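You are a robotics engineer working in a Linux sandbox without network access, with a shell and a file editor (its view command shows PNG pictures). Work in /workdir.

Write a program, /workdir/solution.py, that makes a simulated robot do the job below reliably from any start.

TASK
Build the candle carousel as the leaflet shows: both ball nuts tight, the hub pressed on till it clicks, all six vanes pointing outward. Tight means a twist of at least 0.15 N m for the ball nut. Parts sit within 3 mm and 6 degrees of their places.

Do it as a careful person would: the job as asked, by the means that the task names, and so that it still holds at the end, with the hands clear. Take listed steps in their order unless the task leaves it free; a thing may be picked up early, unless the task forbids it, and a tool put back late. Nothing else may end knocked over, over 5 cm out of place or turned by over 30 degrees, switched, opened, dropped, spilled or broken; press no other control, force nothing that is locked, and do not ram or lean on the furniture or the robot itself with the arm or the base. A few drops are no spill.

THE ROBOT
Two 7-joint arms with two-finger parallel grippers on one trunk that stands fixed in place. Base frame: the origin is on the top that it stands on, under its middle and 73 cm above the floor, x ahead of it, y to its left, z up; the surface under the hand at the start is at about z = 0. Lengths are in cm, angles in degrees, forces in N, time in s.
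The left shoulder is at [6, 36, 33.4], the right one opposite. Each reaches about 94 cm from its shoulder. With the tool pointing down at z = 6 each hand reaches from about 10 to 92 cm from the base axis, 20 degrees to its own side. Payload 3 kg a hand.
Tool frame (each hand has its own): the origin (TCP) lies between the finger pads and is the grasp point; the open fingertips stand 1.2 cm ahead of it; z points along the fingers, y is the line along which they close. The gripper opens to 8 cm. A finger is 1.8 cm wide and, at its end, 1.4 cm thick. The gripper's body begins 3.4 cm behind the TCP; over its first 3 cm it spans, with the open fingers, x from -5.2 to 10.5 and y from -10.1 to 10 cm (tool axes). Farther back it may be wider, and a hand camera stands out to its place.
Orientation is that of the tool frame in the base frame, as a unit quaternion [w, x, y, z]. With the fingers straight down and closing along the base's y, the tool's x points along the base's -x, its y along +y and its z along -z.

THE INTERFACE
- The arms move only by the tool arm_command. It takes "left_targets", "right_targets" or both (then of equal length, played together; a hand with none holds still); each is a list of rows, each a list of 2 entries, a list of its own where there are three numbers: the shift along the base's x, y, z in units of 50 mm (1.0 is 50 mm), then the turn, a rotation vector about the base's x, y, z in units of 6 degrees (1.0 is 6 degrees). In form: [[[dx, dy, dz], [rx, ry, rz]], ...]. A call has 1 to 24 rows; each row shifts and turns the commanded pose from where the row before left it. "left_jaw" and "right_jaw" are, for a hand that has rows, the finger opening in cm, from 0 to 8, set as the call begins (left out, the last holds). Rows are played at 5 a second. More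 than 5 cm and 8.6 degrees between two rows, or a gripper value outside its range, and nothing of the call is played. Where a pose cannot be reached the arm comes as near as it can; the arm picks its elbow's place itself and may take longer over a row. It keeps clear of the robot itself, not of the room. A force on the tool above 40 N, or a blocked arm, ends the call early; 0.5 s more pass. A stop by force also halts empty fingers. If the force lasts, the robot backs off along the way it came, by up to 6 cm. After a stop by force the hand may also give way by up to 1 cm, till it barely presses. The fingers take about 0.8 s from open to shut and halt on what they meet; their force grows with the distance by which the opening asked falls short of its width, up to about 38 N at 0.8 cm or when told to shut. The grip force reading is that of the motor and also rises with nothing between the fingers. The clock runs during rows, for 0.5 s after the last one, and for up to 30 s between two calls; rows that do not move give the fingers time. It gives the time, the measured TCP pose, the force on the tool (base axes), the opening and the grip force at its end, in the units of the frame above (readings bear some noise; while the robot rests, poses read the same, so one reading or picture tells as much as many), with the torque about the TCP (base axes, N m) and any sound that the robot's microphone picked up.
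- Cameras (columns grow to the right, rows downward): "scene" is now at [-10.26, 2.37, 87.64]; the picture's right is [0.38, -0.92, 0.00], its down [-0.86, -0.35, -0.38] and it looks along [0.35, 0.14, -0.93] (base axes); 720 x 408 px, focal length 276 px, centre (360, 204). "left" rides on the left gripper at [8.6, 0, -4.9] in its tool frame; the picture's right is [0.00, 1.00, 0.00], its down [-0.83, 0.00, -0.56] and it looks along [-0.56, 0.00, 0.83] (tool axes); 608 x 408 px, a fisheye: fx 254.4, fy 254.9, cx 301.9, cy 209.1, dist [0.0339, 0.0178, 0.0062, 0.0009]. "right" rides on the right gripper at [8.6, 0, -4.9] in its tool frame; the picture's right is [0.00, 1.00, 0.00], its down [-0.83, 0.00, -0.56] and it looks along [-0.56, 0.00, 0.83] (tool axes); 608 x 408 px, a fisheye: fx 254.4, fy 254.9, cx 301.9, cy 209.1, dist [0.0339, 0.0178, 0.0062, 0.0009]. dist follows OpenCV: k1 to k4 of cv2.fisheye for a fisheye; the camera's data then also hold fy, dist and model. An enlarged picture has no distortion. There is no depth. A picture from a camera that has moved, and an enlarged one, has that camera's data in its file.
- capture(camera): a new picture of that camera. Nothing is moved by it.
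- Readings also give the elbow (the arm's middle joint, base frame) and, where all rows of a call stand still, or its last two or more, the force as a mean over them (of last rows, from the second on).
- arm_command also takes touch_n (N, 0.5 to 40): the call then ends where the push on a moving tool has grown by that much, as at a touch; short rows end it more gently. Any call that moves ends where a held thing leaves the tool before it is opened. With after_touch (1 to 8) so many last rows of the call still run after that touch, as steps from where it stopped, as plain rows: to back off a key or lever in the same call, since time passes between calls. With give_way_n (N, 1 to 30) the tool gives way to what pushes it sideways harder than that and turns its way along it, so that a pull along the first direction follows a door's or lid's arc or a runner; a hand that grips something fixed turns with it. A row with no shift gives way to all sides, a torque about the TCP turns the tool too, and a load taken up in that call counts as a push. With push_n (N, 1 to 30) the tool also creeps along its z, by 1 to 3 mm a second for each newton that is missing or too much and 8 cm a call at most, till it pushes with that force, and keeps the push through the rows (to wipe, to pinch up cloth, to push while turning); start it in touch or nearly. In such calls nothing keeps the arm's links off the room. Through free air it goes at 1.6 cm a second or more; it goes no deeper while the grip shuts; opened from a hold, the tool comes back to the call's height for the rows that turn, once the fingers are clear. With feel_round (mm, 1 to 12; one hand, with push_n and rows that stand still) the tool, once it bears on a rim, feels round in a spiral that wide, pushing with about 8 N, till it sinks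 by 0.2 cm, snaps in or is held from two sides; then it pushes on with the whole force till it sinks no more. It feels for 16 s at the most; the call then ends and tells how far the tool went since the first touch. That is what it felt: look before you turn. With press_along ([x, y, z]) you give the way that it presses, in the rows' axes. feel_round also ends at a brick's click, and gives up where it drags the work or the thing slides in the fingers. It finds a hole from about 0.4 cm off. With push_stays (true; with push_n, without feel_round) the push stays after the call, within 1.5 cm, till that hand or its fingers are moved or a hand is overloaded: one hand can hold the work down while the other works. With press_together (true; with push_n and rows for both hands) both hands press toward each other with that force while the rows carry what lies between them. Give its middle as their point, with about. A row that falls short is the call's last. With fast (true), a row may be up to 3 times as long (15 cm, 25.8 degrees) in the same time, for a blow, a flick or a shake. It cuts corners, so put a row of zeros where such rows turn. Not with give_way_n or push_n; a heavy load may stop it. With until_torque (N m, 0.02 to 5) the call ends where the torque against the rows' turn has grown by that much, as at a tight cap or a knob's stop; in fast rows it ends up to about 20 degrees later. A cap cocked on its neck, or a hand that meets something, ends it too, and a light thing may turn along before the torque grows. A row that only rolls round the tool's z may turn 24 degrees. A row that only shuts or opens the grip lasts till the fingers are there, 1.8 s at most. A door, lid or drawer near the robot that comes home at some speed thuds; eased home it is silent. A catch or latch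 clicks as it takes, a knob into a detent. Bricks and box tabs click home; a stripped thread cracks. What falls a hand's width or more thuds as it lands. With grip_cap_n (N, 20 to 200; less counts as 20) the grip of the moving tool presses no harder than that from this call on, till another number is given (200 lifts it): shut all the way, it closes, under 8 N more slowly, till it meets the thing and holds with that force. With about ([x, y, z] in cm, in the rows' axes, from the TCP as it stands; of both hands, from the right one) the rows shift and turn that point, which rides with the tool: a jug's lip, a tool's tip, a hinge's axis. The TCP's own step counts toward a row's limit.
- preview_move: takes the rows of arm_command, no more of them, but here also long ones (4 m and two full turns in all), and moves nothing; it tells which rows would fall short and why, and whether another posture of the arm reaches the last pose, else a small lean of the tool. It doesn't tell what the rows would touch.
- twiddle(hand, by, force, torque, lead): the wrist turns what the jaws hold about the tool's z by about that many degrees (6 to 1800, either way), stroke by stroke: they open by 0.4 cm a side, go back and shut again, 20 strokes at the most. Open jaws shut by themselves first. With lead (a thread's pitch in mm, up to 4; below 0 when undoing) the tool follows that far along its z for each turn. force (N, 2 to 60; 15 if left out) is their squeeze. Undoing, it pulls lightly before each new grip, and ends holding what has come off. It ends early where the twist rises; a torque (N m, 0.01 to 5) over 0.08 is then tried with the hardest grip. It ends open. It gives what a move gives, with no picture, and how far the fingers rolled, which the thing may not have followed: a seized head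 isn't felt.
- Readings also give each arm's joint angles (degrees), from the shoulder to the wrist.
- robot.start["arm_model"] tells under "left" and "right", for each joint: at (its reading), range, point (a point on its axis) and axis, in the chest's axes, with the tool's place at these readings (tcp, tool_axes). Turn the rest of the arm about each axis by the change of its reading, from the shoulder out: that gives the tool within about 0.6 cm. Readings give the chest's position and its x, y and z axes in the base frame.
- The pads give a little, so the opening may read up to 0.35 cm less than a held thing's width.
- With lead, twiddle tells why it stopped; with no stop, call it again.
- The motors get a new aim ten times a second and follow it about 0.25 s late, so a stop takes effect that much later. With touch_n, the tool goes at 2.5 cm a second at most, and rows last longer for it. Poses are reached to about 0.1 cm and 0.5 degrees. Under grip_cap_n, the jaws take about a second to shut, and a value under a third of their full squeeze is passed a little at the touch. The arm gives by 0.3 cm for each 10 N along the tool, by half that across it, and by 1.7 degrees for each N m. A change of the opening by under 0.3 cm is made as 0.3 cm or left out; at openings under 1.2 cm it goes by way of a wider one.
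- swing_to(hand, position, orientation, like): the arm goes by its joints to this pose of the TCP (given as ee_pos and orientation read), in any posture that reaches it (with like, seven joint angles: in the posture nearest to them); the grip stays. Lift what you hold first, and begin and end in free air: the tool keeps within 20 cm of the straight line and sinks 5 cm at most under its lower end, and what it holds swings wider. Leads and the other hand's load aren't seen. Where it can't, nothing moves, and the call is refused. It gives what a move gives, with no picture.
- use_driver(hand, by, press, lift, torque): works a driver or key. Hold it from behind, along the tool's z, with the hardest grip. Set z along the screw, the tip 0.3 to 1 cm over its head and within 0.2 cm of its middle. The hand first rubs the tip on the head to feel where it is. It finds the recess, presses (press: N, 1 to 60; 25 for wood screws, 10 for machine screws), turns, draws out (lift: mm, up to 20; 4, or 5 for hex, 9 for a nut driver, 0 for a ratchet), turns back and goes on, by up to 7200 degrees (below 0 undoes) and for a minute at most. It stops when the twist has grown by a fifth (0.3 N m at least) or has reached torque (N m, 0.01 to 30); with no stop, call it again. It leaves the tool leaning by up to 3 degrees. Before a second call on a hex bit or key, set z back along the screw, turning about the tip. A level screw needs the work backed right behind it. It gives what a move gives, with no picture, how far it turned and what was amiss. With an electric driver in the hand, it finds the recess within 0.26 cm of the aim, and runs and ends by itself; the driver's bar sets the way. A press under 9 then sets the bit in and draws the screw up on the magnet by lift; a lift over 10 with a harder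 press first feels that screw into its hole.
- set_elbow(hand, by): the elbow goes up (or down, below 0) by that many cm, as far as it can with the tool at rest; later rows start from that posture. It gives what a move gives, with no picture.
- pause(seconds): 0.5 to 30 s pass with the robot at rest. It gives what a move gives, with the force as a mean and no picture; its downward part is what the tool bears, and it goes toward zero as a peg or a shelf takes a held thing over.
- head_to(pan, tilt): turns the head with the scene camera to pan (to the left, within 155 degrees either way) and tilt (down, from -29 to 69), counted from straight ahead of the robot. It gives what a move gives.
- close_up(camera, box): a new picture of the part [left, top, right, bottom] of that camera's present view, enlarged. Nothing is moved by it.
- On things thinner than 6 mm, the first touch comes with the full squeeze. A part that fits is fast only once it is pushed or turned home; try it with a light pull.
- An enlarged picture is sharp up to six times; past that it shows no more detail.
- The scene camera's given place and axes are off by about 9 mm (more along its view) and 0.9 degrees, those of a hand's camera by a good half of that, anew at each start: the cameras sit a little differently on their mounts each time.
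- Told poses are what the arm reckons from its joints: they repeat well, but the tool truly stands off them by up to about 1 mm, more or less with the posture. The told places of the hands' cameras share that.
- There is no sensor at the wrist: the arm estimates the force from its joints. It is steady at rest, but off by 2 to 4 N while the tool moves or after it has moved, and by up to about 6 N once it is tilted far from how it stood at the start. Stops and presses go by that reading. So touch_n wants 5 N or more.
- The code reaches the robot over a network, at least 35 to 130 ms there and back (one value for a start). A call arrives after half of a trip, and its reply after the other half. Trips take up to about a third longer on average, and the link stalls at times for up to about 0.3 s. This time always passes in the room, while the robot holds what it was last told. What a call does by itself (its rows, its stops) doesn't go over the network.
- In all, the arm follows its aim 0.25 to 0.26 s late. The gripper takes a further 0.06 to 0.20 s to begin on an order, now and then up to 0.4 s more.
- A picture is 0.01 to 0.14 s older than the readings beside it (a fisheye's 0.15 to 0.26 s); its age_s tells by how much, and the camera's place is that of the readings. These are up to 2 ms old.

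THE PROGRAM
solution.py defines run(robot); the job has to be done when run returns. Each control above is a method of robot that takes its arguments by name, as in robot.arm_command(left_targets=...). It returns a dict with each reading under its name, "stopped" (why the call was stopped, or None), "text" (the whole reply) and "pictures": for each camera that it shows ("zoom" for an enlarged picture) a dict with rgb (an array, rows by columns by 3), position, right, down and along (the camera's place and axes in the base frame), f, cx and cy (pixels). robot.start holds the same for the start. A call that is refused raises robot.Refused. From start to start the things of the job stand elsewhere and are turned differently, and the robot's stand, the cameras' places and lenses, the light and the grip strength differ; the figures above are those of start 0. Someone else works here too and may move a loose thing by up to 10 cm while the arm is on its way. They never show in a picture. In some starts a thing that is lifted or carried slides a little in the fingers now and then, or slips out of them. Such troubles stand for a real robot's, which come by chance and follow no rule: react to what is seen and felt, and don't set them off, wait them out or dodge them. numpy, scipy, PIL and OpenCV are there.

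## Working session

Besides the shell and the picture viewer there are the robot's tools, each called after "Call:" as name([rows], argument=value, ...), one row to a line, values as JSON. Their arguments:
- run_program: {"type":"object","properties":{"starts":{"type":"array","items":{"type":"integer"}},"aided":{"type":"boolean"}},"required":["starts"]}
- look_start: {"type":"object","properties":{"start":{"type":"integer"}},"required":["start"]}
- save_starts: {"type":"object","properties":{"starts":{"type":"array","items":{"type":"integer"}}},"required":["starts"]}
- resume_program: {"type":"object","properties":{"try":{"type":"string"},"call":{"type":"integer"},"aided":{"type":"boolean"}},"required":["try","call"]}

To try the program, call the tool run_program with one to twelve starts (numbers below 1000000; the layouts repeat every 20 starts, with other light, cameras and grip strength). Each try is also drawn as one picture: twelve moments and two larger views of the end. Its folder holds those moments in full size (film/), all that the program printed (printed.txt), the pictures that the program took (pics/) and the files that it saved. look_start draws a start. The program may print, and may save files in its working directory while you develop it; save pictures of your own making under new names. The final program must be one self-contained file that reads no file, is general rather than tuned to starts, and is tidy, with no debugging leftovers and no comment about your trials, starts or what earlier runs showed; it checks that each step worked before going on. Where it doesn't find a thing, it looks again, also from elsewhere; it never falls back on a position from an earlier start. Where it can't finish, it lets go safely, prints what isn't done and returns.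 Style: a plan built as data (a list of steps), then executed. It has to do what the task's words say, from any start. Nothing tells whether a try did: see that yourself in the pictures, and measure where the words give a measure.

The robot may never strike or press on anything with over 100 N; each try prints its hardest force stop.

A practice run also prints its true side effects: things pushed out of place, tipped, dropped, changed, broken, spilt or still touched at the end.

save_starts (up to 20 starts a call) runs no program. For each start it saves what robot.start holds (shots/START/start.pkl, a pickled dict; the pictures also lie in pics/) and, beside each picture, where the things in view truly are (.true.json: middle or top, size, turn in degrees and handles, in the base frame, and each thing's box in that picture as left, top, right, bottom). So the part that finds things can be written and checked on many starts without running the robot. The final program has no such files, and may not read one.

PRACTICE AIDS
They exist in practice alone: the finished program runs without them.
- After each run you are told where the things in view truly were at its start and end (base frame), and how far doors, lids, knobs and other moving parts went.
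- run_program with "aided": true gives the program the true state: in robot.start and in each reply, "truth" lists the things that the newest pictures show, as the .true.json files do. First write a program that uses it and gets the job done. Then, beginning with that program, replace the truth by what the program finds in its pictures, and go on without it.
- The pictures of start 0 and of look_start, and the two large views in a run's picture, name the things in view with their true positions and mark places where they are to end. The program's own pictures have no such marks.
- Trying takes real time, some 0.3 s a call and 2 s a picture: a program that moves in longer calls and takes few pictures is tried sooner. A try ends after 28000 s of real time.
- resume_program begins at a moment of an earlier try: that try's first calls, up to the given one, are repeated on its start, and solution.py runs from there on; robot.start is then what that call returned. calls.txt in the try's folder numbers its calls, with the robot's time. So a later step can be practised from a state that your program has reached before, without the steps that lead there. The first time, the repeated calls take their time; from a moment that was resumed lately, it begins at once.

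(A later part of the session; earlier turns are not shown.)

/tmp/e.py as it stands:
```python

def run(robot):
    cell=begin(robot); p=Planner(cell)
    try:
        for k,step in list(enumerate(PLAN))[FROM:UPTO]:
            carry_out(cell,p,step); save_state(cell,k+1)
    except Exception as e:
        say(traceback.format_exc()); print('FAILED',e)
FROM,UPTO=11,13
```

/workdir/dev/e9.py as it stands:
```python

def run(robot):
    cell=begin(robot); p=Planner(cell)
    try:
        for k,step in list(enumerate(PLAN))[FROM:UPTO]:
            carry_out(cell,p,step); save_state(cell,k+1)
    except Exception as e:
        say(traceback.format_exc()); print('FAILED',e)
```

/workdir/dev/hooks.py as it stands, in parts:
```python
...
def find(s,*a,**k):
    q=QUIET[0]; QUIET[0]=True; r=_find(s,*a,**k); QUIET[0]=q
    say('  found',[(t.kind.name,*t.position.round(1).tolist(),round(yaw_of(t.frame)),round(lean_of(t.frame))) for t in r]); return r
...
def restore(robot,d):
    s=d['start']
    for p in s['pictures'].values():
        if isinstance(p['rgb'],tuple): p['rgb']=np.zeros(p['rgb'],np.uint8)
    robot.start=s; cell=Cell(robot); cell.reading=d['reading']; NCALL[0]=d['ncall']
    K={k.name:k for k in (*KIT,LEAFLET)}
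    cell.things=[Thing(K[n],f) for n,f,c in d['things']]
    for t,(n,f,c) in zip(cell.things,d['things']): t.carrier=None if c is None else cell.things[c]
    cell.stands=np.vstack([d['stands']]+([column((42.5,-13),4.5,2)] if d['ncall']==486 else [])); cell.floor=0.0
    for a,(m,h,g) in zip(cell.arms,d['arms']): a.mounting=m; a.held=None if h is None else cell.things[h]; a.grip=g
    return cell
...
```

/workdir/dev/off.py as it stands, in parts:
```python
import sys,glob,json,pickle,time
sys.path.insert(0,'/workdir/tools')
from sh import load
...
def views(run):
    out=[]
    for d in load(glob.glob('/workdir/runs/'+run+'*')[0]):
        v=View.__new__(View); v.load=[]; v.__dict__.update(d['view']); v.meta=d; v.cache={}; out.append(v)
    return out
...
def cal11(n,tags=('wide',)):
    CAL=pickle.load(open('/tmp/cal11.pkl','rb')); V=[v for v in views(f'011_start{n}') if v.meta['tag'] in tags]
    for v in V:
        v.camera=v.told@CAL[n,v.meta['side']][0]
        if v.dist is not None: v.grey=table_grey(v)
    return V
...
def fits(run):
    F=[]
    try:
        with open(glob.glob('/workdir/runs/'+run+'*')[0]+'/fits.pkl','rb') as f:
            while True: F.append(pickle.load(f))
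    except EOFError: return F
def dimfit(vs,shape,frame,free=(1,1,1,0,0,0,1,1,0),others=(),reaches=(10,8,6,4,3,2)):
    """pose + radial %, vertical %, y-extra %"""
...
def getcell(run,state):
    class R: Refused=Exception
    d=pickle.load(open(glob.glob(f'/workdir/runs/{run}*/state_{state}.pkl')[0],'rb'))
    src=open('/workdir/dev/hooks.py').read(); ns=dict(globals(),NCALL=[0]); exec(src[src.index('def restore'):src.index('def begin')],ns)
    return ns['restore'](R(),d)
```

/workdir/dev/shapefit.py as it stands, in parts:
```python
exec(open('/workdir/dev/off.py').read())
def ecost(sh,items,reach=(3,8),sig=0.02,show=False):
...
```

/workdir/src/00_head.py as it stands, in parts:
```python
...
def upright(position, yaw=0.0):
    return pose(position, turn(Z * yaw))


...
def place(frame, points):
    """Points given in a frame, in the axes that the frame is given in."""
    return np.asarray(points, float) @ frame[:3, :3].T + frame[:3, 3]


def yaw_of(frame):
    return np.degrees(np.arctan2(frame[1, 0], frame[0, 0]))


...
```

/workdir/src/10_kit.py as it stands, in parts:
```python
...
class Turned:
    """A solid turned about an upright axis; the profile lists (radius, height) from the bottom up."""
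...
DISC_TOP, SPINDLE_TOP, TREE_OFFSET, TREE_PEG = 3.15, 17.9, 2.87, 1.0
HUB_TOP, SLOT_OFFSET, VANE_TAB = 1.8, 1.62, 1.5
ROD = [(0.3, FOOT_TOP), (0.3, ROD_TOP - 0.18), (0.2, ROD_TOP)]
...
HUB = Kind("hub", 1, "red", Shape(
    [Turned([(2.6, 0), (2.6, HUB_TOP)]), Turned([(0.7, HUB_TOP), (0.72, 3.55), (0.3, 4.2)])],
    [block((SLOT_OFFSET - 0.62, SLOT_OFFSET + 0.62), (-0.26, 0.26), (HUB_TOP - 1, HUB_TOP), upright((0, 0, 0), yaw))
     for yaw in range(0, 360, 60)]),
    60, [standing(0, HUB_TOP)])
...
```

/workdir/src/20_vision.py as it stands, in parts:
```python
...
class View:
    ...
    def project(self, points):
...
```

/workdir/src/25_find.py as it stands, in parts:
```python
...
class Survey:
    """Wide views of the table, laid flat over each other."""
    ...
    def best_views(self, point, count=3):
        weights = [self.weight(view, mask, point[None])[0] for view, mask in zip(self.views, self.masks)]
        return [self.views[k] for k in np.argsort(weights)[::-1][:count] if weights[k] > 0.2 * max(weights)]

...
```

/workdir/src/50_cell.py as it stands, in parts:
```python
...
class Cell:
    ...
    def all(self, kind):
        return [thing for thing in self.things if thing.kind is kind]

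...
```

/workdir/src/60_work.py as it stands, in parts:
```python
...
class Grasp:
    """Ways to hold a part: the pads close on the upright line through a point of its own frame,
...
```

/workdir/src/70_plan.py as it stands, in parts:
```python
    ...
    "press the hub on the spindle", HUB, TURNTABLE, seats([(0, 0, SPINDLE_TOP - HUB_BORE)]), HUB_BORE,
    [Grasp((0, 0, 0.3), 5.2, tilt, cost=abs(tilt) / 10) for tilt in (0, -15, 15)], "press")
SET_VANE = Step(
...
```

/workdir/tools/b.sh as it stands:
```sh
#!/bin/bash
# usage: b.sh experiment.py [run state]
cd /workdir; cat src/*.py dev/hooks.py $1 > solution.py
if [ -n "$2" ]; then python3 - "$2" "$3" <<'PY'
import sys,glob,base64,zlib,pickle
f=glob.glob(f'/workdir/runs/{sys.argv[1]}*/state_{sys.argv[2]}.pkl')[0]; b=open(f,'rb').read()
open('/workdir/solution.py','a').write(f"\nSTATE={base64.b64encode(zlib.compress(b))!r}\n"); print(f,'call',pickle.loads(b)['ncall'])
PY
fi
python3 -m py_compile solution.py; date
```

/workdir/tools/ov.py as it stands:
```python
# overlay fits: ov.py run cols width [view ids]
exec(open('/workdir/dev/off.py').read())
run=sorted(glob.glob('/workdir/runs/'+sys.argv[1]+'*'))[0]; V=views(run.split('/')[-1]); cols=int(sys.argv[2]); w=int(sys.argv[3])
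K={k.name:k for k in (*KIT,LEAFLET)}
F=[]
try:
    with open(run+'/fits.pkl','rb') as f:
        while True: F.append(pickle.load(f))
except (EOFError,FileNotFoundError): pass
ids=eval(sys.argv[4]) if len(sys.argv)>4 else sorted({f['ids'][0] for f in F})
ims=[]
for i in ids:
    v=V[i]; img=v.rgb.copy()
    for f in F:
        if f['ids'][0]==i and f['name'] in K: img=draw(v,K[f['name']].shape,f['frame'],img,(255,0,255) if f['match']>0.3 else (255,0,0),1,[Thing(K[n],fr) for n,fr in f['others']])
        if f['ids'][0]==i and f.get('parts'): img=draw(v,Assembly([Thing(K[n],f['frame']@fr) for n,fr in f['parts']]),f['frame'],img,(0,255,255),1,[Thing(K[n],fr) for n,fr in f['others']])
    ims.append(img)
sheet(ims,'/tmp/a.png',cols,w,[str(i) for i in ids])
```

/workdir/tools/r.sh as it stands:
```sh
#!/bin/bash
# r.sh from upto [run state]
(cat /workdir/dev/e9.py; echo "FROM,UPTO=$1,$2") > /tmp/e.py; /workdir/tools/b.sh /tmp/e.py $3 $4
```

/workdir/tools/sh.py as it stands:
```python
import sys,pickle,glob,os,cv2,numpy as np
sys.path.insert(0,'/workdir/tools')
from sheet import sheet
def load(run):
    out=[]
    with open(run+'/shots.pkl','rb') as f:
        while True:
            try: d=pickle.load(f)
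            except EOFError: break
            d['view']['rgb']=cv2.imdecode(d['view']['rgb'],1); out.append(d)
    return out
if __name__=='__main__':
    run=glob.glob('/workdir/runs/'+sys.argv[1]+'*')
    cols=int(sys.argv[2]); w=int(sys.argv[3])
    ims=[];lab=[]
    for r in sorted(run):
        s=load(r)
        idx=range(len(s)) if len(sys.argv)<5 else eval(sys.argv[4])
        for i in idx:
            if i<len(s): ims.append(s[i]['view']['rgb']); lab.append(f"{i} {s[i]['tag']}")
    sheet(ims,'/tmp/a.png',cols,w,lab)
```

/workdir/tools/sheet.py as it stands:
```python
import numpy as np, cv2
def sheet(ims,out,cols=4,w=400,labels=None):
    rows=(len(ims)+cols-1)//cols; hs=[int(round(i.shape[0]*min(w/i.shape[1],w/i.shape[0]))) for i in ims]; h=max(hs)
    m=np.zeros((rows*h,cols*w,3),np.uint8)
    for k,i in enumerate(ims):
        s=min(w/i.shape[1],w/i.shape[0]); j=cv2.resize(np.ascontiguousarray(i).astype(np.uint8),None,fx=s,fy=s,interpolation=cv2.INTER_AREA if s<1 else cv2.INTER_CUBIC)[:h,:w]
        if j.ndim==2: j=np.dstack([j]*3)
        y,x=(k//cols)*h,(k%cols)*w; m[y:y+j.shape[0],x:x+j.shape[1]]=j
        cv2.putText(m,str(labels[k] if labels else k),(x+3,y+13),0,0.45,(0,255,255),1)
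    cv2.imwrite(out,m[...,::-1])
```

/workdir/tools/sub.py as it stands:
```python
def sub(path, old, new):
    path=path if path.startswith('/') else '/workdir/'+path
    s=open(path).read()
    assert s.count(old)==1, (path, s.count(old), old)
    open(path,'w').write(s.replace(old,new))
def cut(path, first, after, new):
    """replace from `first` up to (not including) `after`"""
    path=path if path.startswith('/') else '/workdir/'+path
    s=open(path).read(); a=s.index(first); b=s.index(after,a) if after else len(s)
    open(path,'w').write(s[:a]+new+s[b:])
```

```bash
cd /workdir; cat > /tmp/p.py <<'EOF'
import sys; sys.path.insert(0,'/workdir/tools')
from sub import sub, cut
K='src/10_kit.py'
sub(K,'HUB_TOP, SLOT_OFFSET, VANE_TAB = 1.8, 1.62, 1.5','HUB_TOP, SLOT_OFFSET, VANE_TAB = 1.75, 1.8, 1.5')
sub(K,'[Turned([(2.6, 0), (2.6, HUB_TOP)]), Turned([(0.7, HUB_TOP), (0.72, 3.55), (0.3, 4.2)])]','[Turned([(2.85, 0), (2.85, HUB_TOP)]), Turned([(0.65, HUB_TOP), (0.75, 3.49), (0.3, 4.15)])]')
sub(K,'(SLOT_OFFSET - 0.62, SLOT_OFFSET + 0.62)','(SLOT_OFFSET - 0.61, SLOT_OFFSET + 0.61)')
sub('src/70_plan.py','Grasp((0, 0, 0.3), 5.2,','Grasp((0, 0, 0.3), 5.7,')
EOF
python3 /tmp/p.py; cat > /tmp/n.py <<'EOF'
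exec(open('/workdir/dev/off.py').read())
for n in (1,3,4,5):
    V=cal11(n); s=Survey(V,[]); h=s.find(HUB,1,[])[0]; vs=s.best_views(h.position)
    print(n,h.position,yaw_of(h.frame),dimfit(vs,HUB.shape,h.frame,free=(1,1,0,0,0,1,1,1,0)))
EOF
python3 /tmp/n.py; grep -n "hub" runs/015_start3/log.txt | head -3
```

```text
1 [ 50.01 -25.44   0.  ] 0.5778568928056941 (array([ 50.21, -25.53,   0.  ]), array([0.  , 0.  , 3.87]), array([  1.76, -10.31,   0.  ]), np.float64(0.3176811030317645))
3 [ 49.76 -27.94   0.01] -7.004091920449564 (array([ 49.89, -27.99,   0.01]), array([ 0.  ,  0.  , -0.21]), array([  1.3 , -14.59,   0.  ]), np.float64(0.4940584698918689))
4 [ 52.45 -23.83   0.08] -6.435029793169399 (array([ 52.18, -23.9 ,   0.08]), array([ 0.  ,  0.  , -0.04]), array([-1.9 , 16.68,  0.  ]), np.float64(0.5552449892740675))
5 [ 50.14 -28.06  -0.08] 28.918706719559346 (array([ 50.17, -28.09,  -0.08]), array([0.  , 0.  , 0.04]), array([-0.23, -5.19,  0.  ]), np.float64(0.3733797647250177))
20:  found [('hub', 48.7, -26.8, -0.0, 5, 0)]
205:  fit hub [51, 50] m 0.41 [ 48.94 -26.87  -0.  ] d [ 0.25 -0.05  0.01] [-0. -0.  0.] lean 0.01
214:  fit hub [51, 50, 52] m 0.41 [ 48.95 -26.84  -0.01] d [ 0.26 -0.02  0.  ] [-0. -0.  0.] lean 0.01
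```

```bash
cd /workdir; cat > /tmp/p.py <<'EOF'
import sys; sys.path.insert(0,'/workdir/tools')
from sub import sub, cut
sub('dev/hooks.py',"    cell.stands=np","    if d['ncall']==603: cell.all(HUB)[0].frame=upright((49.7,-28.1,0),-7)\n    cell.stands=np")
EOF
python3 /tmp/p.py; tools/r.sh 12 14 036 12
```

```text
/workdir/runs/036_start3/state_12.pkl call 603
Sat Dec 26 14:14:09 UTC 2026
```

Call:
resume_program(try="036_start3", call=603)

```text
start 3: the program ran to its end; ended at 1113 s after 127 calls; force stops 0; side effects: none; picture: runs/037_start3/film.png
truly, at the start (base frame, cm): carousel foot middle [31.6, 5.5, 7.4], turned -97.0 degrees; tall tealight middle [21.9, -10.1, 1.0], turned -84.0 degrees; tall tealight middle [15.1, -13.7, 1.0], turned -111.0 degrees; tall tealight middle [17.4, -22.4, 1.0], turned -119.0 degrees; tall tealight middle [22.1, -30.4, 1.0], turned -79.0 degrees; turntable with spindle middle [42.5, -13.0, 9.3], turned -90.0 degrees; turned tree middle [39.0, -22.7, 3.5], turned -90.0 degrees; turned pillar middle [33.6, -10.8, 5.3], turned -100.0 degrees; turned tree middle [39.0, -28.3, 3.5], turned -90.0 degrees; turned pillar middle [28.9, -15.9, 5.3], turned -77.0 degrees; cross beam middle [42.0, 30.3, 0.5], turned -82.0 degrees; wooden vane middle [24.5, 39.9, 1.9], turned -90.0 degrees; wooden vane middle [29.7, 39.9, 1.9], turned -90.0 degrees; wooden vane middle [34.9, 39.9, 1.9], turned -90.0 degrees; wooden vane middle [24.5, 25.9, 1.9], turned -90.0 degrees; wooden vane middle [29.7, 25.9, 1.9], turned -90.0 degrees
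truly, at the end (base frame, cm): carousel foot middle [31.9, 6.0, 7.4], turned -97.0 degrees; tall tealight middle [38.6, 9.6, 2.2], turned -76.0 degrees; tall tealight middle [37.6, 0.9, 2.2], turned 31.0 degrees; tall tealight middle [25.2, 2.3, 2.2], turned -141.0 degrees; tall tealight middle [22.1, -30.4, 1.0], turned -79.0 degrees; turntable with spindle middle [31.9, 5.9, 9.5], turned -98.0 degrees; turned tree middle [29.0, 6.4, 5.7], turned 127.0 degrees; turned pillar middle [30.9, -1.8, 7.2], turned -107.0 degrees; turned tree middle [34.7, 5.6, 5.7], turned -38.0 degrees; turned pillar middle [32.8, 13.8, 7.2], turned -97.0 degrees; cross beam middle [31.8, 6.0, 13.0], turned 83.0 degrees; wooden vane middle [24.5, 39.9, 1.9], turned -90.0 degrees; wooden vane middle [29.7, 39.9, 1.9], turned -90.0 degrees; wooden vane middle [34.9, 39.9, 1.9], turned -90.0 degrees; wooden vane middle [24.5, 25.9, 1.9], turned -90.0 degrees; wooden vane middle [28.2, 1.3, 19.0], turned -129.0 degrees
the vane is not where it was; looking again
```

```bash
cd /workdir; grep -v swing runs/037*/log.txt | cut -c1-250 | sed 's/(right hand): the force on the tool changed by as much as was.*/TOUCH/;s/(left hand): the force on the tool changed by as much as was.*/TOUCH/' | head -120; python3 tools/ov.py 037 4 330 '[2,3,4,5,9,10]'
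```

```text
WAY hub [ 49.7 -28.1   0. ] left tilt 0 yaws -112 -174 cost 0.31 0.0 0.0 [ 56.  62.   0.  60.  -0.  58. -56.] [  50.  -15.   -0.  154.    0.   41. -124.] cpu 0.53
  #606 arm_c l 2 {'left_jaw': 7.1} t 936.1 [32.67 13.86 18.17] F [ 0.3  0.2 -0.8] g 7.06  
  fit hub [0] m 0.95 [ 49.72 -28.23  -0.03] d [ 0.02 -0.13 -0.03] [ 0.  -0.  -0.6] lean 0.02
  #613 arm_c l 1  t 944.1 [ 49.7  -28.18   6.82] F [ 0.  -0.2  0. ] g 7.06  
  #614 arm_c l 13 {'touch_n': 8} t 947.3 [ 49.73 -28.22   1.68] F [-0.5  0.   1. ] g 7.06  
  fit hub [1, 0] m 0.81 [ 49.72 -28.23  -0.04] d [-0.   -0.   -0.01] [ 0.1 -0.  -0.1] lean 0.09
  #616 arm_c l 3  t 948.9 [ 49.71 -28.23   1.5 ] F [-0.2 -0.1  0.9] g 7.06  
  #617 arm_c l 3  t 950.1 [ 49.73 -28.23   1.38] F [-0.1  0.1  0.8] g 7.06  
  #618 arm_c l 2 {'left_jaw': 0.0} t 951.5 [ 49.74 -28.24   1.46] F [-0.3  0.   0.6] g 5.71  
  #619 arm_c l 7  t 953.5 [ 49.7  -28.27   6.75] F [ 0.8 -0.2 -0.3] g 5.71  
  fit hub [2] m 0.73 [ 49.67 -28.32   5.3 ] d [-0.03 -0.05  0.05] [ 0.1  0.  -0. ] lean 0.23
  fit hub [2] m 0.72 [ 49.7  -28.26   5.34] d [0.   0.01 0.09] [ 0.1 -0.   0.1] lean 0.23
  #625 arm_c l 5  t 961.2 [29.88  7.17 21.85] F [ 0.1 -0.7  0.3] g 5.71  
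  fit hub [3] m 0.9 [29.86  7.18 20.42] d [0.04 0.   0.02] [0.1 0.1 0.1] lean 0.31
  fit hub [3] m 0.91 [29.88  7.18 20.44] d [0.07 0.01 0.04] [0.1 0.2 0.1] lean 0.37
  fit foot [3] m 0.8 [31.6   5.56 -0.06] d [-0.1   0.11 -0.  ] [ 0.  -0.   0.2] lean 0.05
  fit ? [3] m 0.71 [31.64  5.54  0.5 ] d [ 0.09 -0.02  0.05] [-0.1 -0.  -2. ] lean 0.08
  fit turntable [3] m 0.91 [31.67  5.54  0.54] d [0.04 0.   0.04] [-0.  -0.  -0.1] lean 0.04
  #627 arm_c l 3  t 963.3 [31.72  5.51 21.31] F [-0.3  0.  -0.1] g 5.71  
  #628 arm_c l 4  t 964.7 [31.73  5.53 20.41] F [1.1 0.6 0.1] g 5.71  
  fit hub [4] m 0.65 [31.72  5.53 18.99] d [ 0.01 -0.    0.01] [ 0.   0.2 -0. ] lean 0.25
  fit hub [4] m 0.67 [31.73  5.53 19.  ] d [0.02 0.   0.03] [ 0.1  0.3 -0.1] lean 0.33
  fit turntable [4, 3] m 0.84 [31.67  5.54  0.51] d [-0.   -0.   -0.03] [ 0.1 -0.1 -0.2] lean 0.15
  #630 arm_c l 3  t 966.5 [31.64  5.51 20.13] F [ 1.   0.5 -0.2] g 5.71  
  #631 arm_c l 3  t 967.8 [31.63  5.51 20.12] F [ 0.7  0.3 -0.6] g 5.71  
  #632 arm_c l 3  t 969.0 [31.63  5.52 20.11] F [ 0.5  0.4 -0.5] g 5.71  
STATE hub call 632 real 586
  #633 arm_c l 20 {'touch_n': 6} t 973.0 [31.65  5.49 18.7 ] F [0.9 0.2 1.6] g 5.71 in row 17 TOUCH
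 t 973.0 [31.65  5.49 18.7 ] F [0.9 0.2 1.6] T [-0.12, 0.19, 0.08] gap 5.71 35.1 ["stopped in row 17 TOUCH
  fit hub [5] m 0.67 [31.66  5.49 17.29] d [0.01 0.   0.01] [ 0.1  0.1 -0.1] lean 0.19
  fit hub [5] m 0.68 [31.67  5.5  17.3 ] d [0.02 0.   0.01] [ 0.1  0.1 -0.1] lean 0.14
  #635 arm_c l 6 {'touch_n': 12} t 975.3 [31.7   5.45 18.69] F [ 0.2 -0.1  1.5] g 5.71 in row 6 TOUCH
 t 975.3 [31.7   5.45 18.69] F [ 0.2 -0.1  1.5] T [-0.1, 0.23, 0.03] gap 5.71 34.6 ["stopped in row 6 TOUCH
  fit hub [6] m 0.66 [31.71  5.46 17.29] d [-0.    0.    0.01] [0.  0.1 0. ] lean 0.12
  fit hub [6] m 0.66 [31.71  5.46 17.29] d [0.   0.   0.01] [0.1 0.2 0. ] lean 0.12
  #637 arm_c l 6 {'touch_n': 18} t 977.5 [31.67  5.42 18.65] F [ 0.5  0.5 14.1] g 5.71  
 t 977.5 [31.67  5.42 18.65] F [ 0.5  0.5 14.1] T [0.02, 0.23, 0.0] gap 5.71 34.8 []
  fit hub [7] m 0.66 [31.69  5.42 17.25] d [0. 0. 0.] [0.1 0.1 0.1] lean 0.21
  fit hub [7] m 0.67 [31.69  5.42 17.25] d [0.   0.   0.01] [0.1 0.1 0.1] lean 0.16
  #639 arm_c l 6 {'touch_n': 24} t 979.7 [31.68  5.43 18.54] F [-0.4  1.  23.9] g 5.71  
 t 979.7 [31.68  5.43 18.54] F [-0.4  1.  23.9] T [0.17, 0.19, -0.03] gap 5.71 34.7 ['heard: snap']
  fit hub [8] m 0.66 [31.68  5.44 17.15] d [-0.    0.    0.01] [ 0.  0. -0.] lean 0.33
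  fit hub [8] m 0.66 [31.69  5.44 17.16] d [0.01 0.   0.02] [ 0.  0. -0.] lean 0.34
  #641 arm_c l 5 {'touch_n': 30} t 981.7 [31.71  5.41 18.53] F [-0.8  2.7 35.4] g 5.71  
 t 981.7 [31.71  5.41 18.53] F [-0.8  2.7 35.4] T [0.27, 0.29, 0.0] gap 5.71 34.9 []
  fit hub [9] m 0.66 [31.72  5.42 17.15] d [-0.   -0.    0.01] [0.  0.2 0.1] lean 0.34
  fit hub [9] m 0.66 [31.73  5.42 17.16] d [0.01 0.   0.02] [0.  0.3 0.1] lean 0.37
  #643 arm_c l 2 {'left_jaw': 6.5} t 984.2 [31.7   5.43 18.53] F [ 0.4 -0.6 -0.1] g 6.51  
  #644 arm_c l 6  t 986.0 [31.48  5.7  22.41] F [ 0.   0.2 -0.6] g 6.51  
  fit hub [10] m 0.81 [31.67  5.48 17.18] d [-0.05  0.06  0.03] [-0.2 -0.3  0.4] lean 0.3
STATE 13 call 645 real 646
WAY vane [34.9  29.78  0.44] right tilt 0 yaws 90 110 cost 0.58 0.0 0.0 [ 66.  47.  -0.  88.   0.  45. -24.] [ 55.  -6.   0. 141.  -0.  45. -55.] cpu 1.37
  #649 arm_c r 2 {'right_jaw': 2.0} t 994.6 [ 38.99 -39.    54.04] F [0.1 0.6 0.3] g 2.0  
  fit vane [11] m 0.73 [34.94 29.75  0.53] d [ 0.04 -0.04  0.08] [-0.   0.   0.1] lean 0.05
  #655 arm_c r 1  t 1001.3 [34.91 28.15  6.91] F [ 0.2  0.1 -0.1] g 2.0  
  #656 arm_c r 9 {'touch_n': 8} t 1003.7 [34.95 28.19  3.7 ] F [-1.7 -1.7  1.8] g 2.0  
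  fit vane [12, 11] m 0.61 [34.91 29.74  0.54] d [-0.02 -0.    0.02] [0.1 0.  0.1] lean 0.09
  #658 arm_c r 3  t 1005.2 [34.87 28.2   3.51] F [-1.  -0.3  1.3] g 2.0  
  #659 arm_c r 3  t 1006.4 [34.88 28.09  3.53] F [-2.2  1.1  0. ] g 2.0  
  #660 arm_c r 2 {'right_jaw': 0.0} t 1007.8 [34.85 28.15  3.67] F [-2.7  1.4  1.7] g 1.05  
  #661 arm_c r 5  t 1009.5 [34.97 28.12  6.99] F [-0.8  0.6  0.5] g 1.04  
  fit vane [13] m 0.51 [34.97 29.74  3.86] d [-0.01  0.03 -0.01] [-0.  -0.2 -1.8] lean 0.32
  fit vane [13] m 0.27 [34.94 30.12  3.61] d [-0.04  0.4  -0.25] [ 5.5 -0.1  0. ] lean 5.54
  #668 arm_c r 5  t 1018.1 [35.3   2.28 23.91] F [-1.3  1.5 -0.4] g 1.04  
  fit vane [14] m 0.59 [34.77  3.8  20.77] d [ 0.01  0.   -0.  ] [ 0.1  0.  -0. ] lean 0.46
  fit vane [14] m 0.6 [34.76  3.77 20.68] d [ 0.01 -0.02 -0.09] [-0.6 -0.4  0.1] lean 1.13
  fit foot [14] m 0.77 [31.7   5.52  0.02] d [ 0.11 -0.04  0.08] [0.  0.  0.8] lean 0.05
  fit ? [14] m 0.49 [31.71  5.53  0.62] d [-0.06  0.03  0.03] [-0.  -0.1 -0.9] lean 0.16
  fit hub [14] m 0.84 [31.7   5.48 17.28] d [-0.01  0.01 -0.01] [0.1 0.1 0. ] lean 0.25
  #670 arm_c r 3  t 1020.6 [32.93  2.24 23.67] F [ 1.7 -0.3  0. ] g 1.04  
  #671 arm_c r 5  t 1022.2 [32.88  2.24 22.63] F [-0.6 -0.8  0.7] g 1.04  
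  fit vane [15] m 0.48 [32.28  3.76 19.49] d [-0.    0.01 -0.  ] [-0.  -0.2 -0.1] lean 0.52
  fit vane [15] m 0.48 [32.3   3.72 19.41] d [ 0.01 -0.03 -0.09] [-0.8 -0.8  0. ] lean 1.17
  fit hub [15, 14] m 0.79 [31.66  5.49 17.25] d [-0.03  0.01 -0.03] [0.2 0.1 0.2] lean 0.39
  #673 arm_c r 3  t 1024.0 [32.9   2.3  22.37] F [-0.5 -1.6  0.9] g 1.04  
  #674 arm_c r 3  t 1025.2 [32.9   2.3  22.37] F [-0.8 -1.4  0.9] g 1.04  
  #675 arm_c r 3  t 1026.4 [32.9   2.3  22.37] F [-0.6 -1.5  0.9] g 1.04  
  #676 arm_c r 9 {'touch_n': 7} t 1028.9 [32.95  2.18 21.59] F [-0.2 -4.1  4.1] g 1.04  
  #677 arm_c r 11 {'touch_n': 10} t 1031.4 [32.99  2.36 21.3 ] F [-0.2 -1.6  2.7] g 0.73 in row 9 TOUCH
  #678 arm_c r 9 {'touch_n': 14} t 1033.8 [32.93  2.26 21.01] F [ 0.5 -2.  12.1] g 0.73  
  #679 arm_c r 6 {'touch_n': 18} t 1035.6 [33.    2.18 20.5 ] F [ 2.5 -4.  13.3] g 0.74  
  #680 arm_c r 2 {'right_jaw': 1.6} t 1037.8 [32.98  2.17 20.58] F [-1.2  1.  -0.5] g 1.64  ['heard: thud']
  #681 arm_c r 5  t 1039.5 [32.78  2.17 23.46] F [-0.5 -0.6 -0.8] g 1.64  
  fit vane [16] m 0.15 [32.23  3.86 17.35] d [-0.13  0.18 -0.02] [-0.   0.   0.2] lean 0.19
  #683 arm_c r 2 {'right_jaw': 2.0} t 1040.8 [32.78  2.16 23.44] F [-0.4 -0.5 -0.8] g 2.04  
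  found [('vane', 35.3, -5.3, 0.4, -24, 0)]
WAY vane [29.7  29.78  0.43] right tilt 0 yaws -90 -130 cost 0.28 0.1 0.0 [  62.   44.    9.   94.   -9.   42. -195.] [  59.   -8.   -0.  143.    0.   45. -171.] cpu 1.1
  #690 arm_c r 2 {'right_jaw': 2.0} t 1052.0 [31.72  2.46 35.38] F [-1.2  1.7 -0.4] g 2.04  
  fit vane [19] m 0.63 [29.68 29.95  0.47] d [-0.02  0.17  0.03] [-0.  0. -0.] lean 0.07
  #696 arm_c r 1  t 1060.7 [29.68 28.29  6.88] F [-1.5  0.5 -1.8] g 2.04  
  #697 arm_c r 9 {'touch_n': 8} t 1063.1 [29.66 28.38  3.66] F [-1.8  0.7 -1.1] g 2.04  
  fit vane [20, 19] m 0.62 [29.66 29.86  0.4 ] d [-0.02 -0.09 -0.07] [-0.   0.   0.1] lean 0.12
  #699 arm_c r 3  t 1064.6 [29.69 28.31  3.31] F [-1.7  0.6  0.5] g 2.04  
  #700 arm_c r 3  t 1065.9 [29.68 28.2   3.3 ] F [-1.7  0.9  0.4] g 2.04  
  #701 arm_c r 2 {'right_jaw': 0.0} t 1067.3 [29.63 28.28  3.34] F [-0.4  1.7  0.7] g 0.71  
  #702 arm_c r 5  t 1068.9 [29.6  28.27  6.85] F [-0.8  0.1 -1.4] g 0.71  
  fit vane [21] m 0.51 [29.57 29.76  3.91] d [-0.02 -0.09  0.  ] [-0.   0.2 -0.2] lean 0.26
  fit vane [21] m 0.51 [29.56 29.74  3.91] d [-0.03 -0.11  0.  ] [-0.   0.3 -0.2] lean 0.41
  fit vane [22] m 0.69 [30.46  4.08 21.02] d [ 0.01  0.01 -0.01] [-0.  -0.  -0.1] lean 0.63
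  fit vane [22] m 0.69 [30.41  4.02 20.97] d [-0.04 -0.04 -0.06] [-0.2  0.1 -0. ] lean 0.53
  fit foot [22] m 0.8 [31.61  5.72 -0.01] d [-0.1   0.2  -0.03] [ 0.   0.1 -0.9] lean 0.09
  fit ? [22] m 0.84 [31.62  5.75  0.57] d [ 0.01  0.02 -0.01] [0.  0.1 1.8] lean 0.17
  fit hub [22] m 0.91 [31.63  5.71 17.22] d [0.01 0.01 0.01] [ 0.2 -0.3  0. ] lean 0.71
  #709 arm_c r 1  t 1077.6 [29.52  2.96 23.36] F [-2.1 -1.5  2.8] g 0.71  
  #710 arm_c r 5  t 1079.3 [29.49  3.08 22.32] F [-0.6  2.2  0.3] g 0.71  
  fit vane [23] m 0.71 [30.43  4.3  19.4 ] d [-0.01 -0.01 -0.01] [ 0.   0.1 -0. ] lean 0.8
  fit vane [23] m 0.71 [30.39  4.26 19.35] d [-0.04 -0.06 -0.05] [-0.   0.3  0. ] lean 0.71
  fit hub [23, 22] m 0.89 [31.65  5.71 17.23] d [ 0.02 -0.    0.01] [ 0.  -0.1 -0. ] lean 0.77
  #712 arm_c r 3  t 1081.0 [29.66  3.13 22.18] F [-0.6  2.6  0.8] g 0.71  
  #713 arm_c r 3  t 1082.2 [29.54  3.09 22.09] F [-0.1  2.2  0.2] g 0.71  
  #714 arm_c r 8 {'touch_n': 7} t 1084.3 [29.54  3.1  21.82] F [0.3 0.6 1. ] g 0.71 in row 7 TOUCH
  #715 arm_c r 3  t 1085.5 [29.5   3.02 23.84] F [-0.2  0.9 -0.8] g 0.71  
  #717 arm_c r 4  t 1087.1 [29.52  1.6  23.84] F [-1.5  1.9  0.3] g 0.71  
  fit vane [24] m 0.69 [30.48  2.8  20.91] d [-0.01  0.01 -0.  ] [ 0.1 -0.   0.1] lean 0.72
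  fit vane [24] m 0.68 [30.44  2.75 20.86] d [-0.05 -0.04 -0.05] [-0.   0.1  0.1] lean 0.55
  fit foot [24] m 0.78 [31.61  5.71 -0.02] d [-0.01 -0.01 -0.01] [ 0.   0.1 -0. ] lean 0.12
  fit ? [24] m 0.82 [31.63  5.74  0.55] d [ 0.   -0.   -0.02] [-0.  -0.1  0.1] lean 0.19
  fit hub [24] m 0.9 [31.63  5.69 17.2 ] d [ 0. -0. -0.] [-0.1 -0.1  0. ] lean 0.8
  #719 arm_c r 2  t 1089.2 [29.52  2.98 23.35] F [-2.2 -1.   1.3] g 0.71  
  #720 arm_c r 4  t 1090.6 [29.54  3.1  22.34] F [-3.   1.9  2.5] g 0.71  
```

View /tmp/a.png

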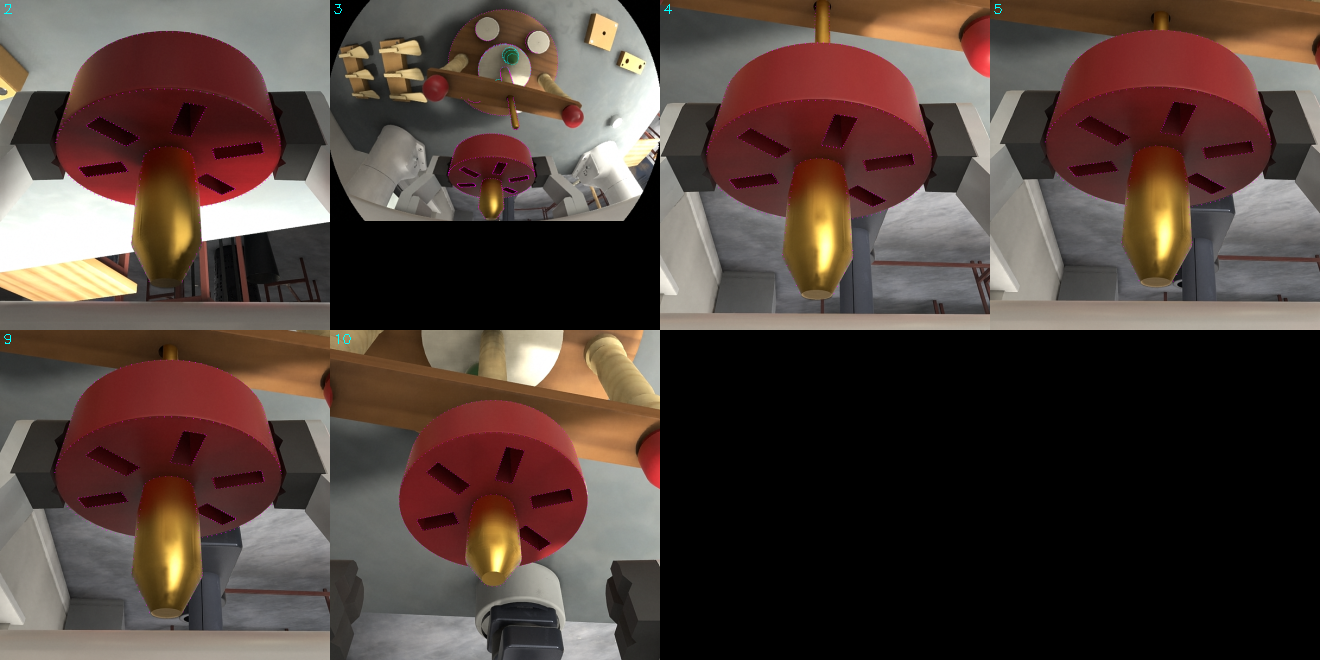

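```bash
cd /workdir; grep -v swing runs/037*/log.txt | cut -c1-200 | sed 's/(right hand): the force on the tool changed by as much as was.*/TOUCH/' | tail -n +121; python3 tools/ov.py 037 4 400 '[11,12,13,15,20,21,23,26]'
```

```text
  fit vane [25] m 0.7 [30.49  4.29 19.4 ] d [-0.   -0.01 -0.  ] [ 0.1  0.2 -0. ] lean 0.49
  fit vane [25] m 0.73 [30.43  4.23 19.35] d [-0.06 -0.07 -0.06] [ 0.   0.5 -0. ] lean 0.45
  fit hub [25, 24] m 0.82 [31.67  5.69 17.23] d [ 0.04 -0.    0.03] [-0.   0.1 -0. ] lean 0.72
  #722 arm_c r 3  t 1092.3 [29.5   3.1  22.14] F [-2.4  2.3  3. ] g 0.71  
  #723 arm_c r 3  t 1093.5 [29.63  3.02 22.12] F [-2.6  1.8  1.5] g 0.71  
  #724 arm_c r 3  t 1094.8 [29.64  3.02 22.12] F [-2.7  1.8  1.4] g 0.71  
  #725 arm_c r 8 {'touch_n': 7} t 1096.9 [29.52  3.14 21.85] F [-0.9  1.6  0.8] g 0.71 in row 8 TOUCH
  #726 arm_c r 3 {'push_n': 8, 'feel_round': 3, 'press_along': [0, 0, -1]} t 1109.5 [29.63  3.13 20.33] F [-1.3  0.9  1.8] g 0.71 in row 3 (right hand): it sank and bears again, or is held from two si
  #727 arm_c r 1 {'touch_n': 10} t 1110.3 [29.63  3.14 20.33] F [-1.2  1.   1.5] g 0.71  
  #728 arm_c r 2 {'right_jaw': 1.6} t 1111.5 [29.65  3.15 20.25] F [-0.6  0.4  1.8] g 1.61  
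  #729 arm_c r 5  t 1113.1 [29.65  3.12 23.82] F [ 0.2  0.1 -1. ] g 1.61  
  fit vane [26] m 0.75 [30.6   4.44 17.46] d [0.02 0.08 0.06] [0.1 0.  0.3] lean 1.0
STATE 14 call 730 real 879
```

View /tmp/a.png

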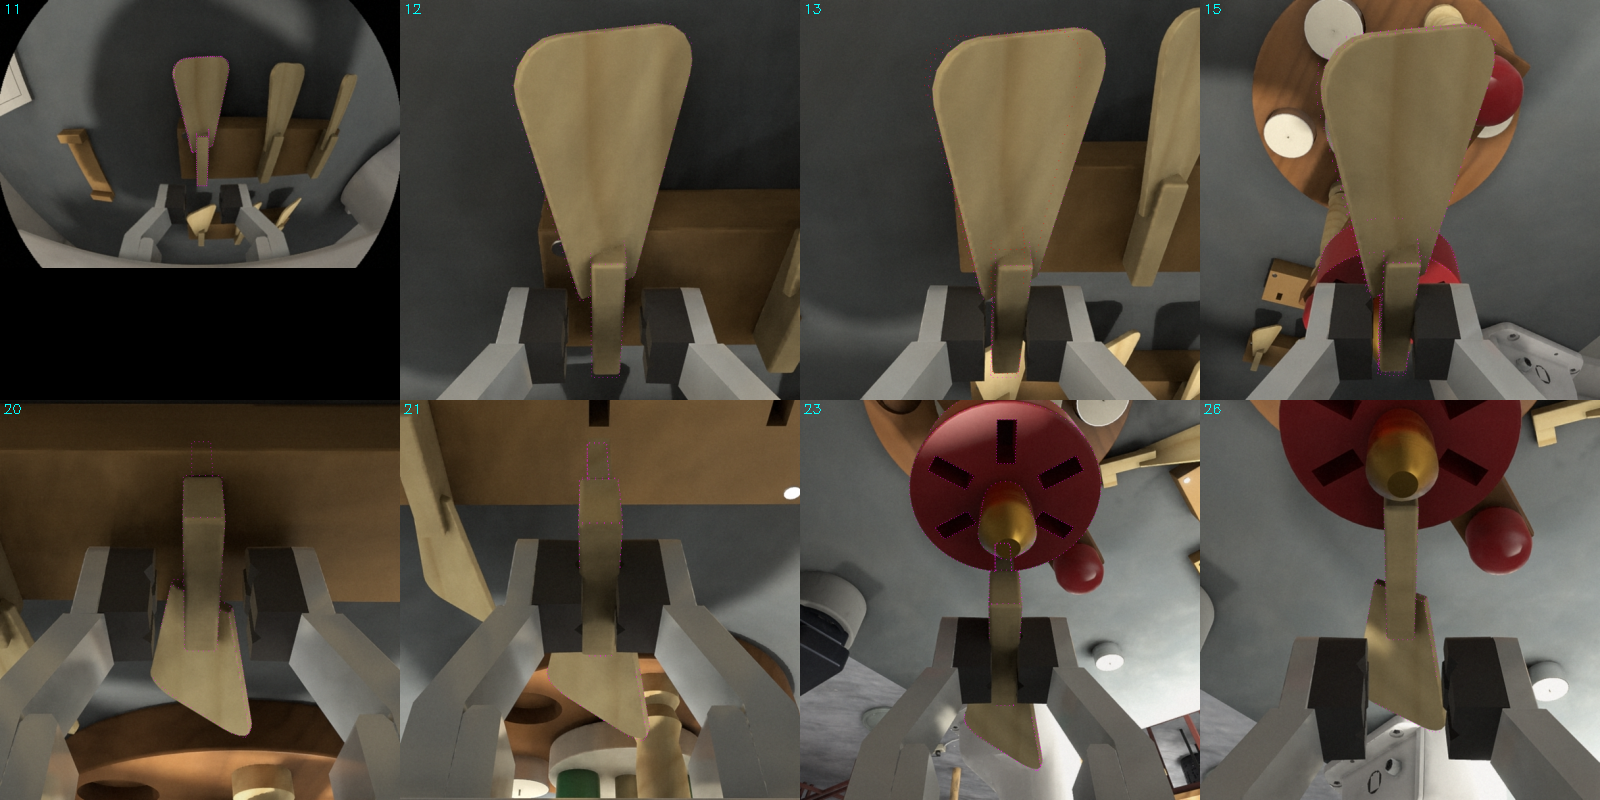

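```bash
cd /workdir; cat > /tmp/n.py <<'EOF'
exec(open('/workdir/dev/off.py').read())
V=views('037'); F=fits('037'); ims=[]
for i,r in ((21,90),(23,110),(22,32),(24,32)):
    f=[f for f in F if f['name']=='vane' and f['ids'][0]==i][0]; v=V[i]
    p=v.project(place(f['frame'],Z*0.7)).astype(int); c=v.rgb[max(0,p[1]-r):p[1]+r,p[0]-r:p[0]+r].astype(float)
    c=((c/np.percentile(c,99)).clip(0,1)**0.8*255).astype(np.uint8)
    ims.append(cv2.resize(c,(380,380),interpolation=cv2.INTER_CUBIC))
cv2.imwrite('/tmp/a.png',np.hstack(ims)[...,::-1])
EOF
python3 /tmp/n.py
```

```text
(no output)
```

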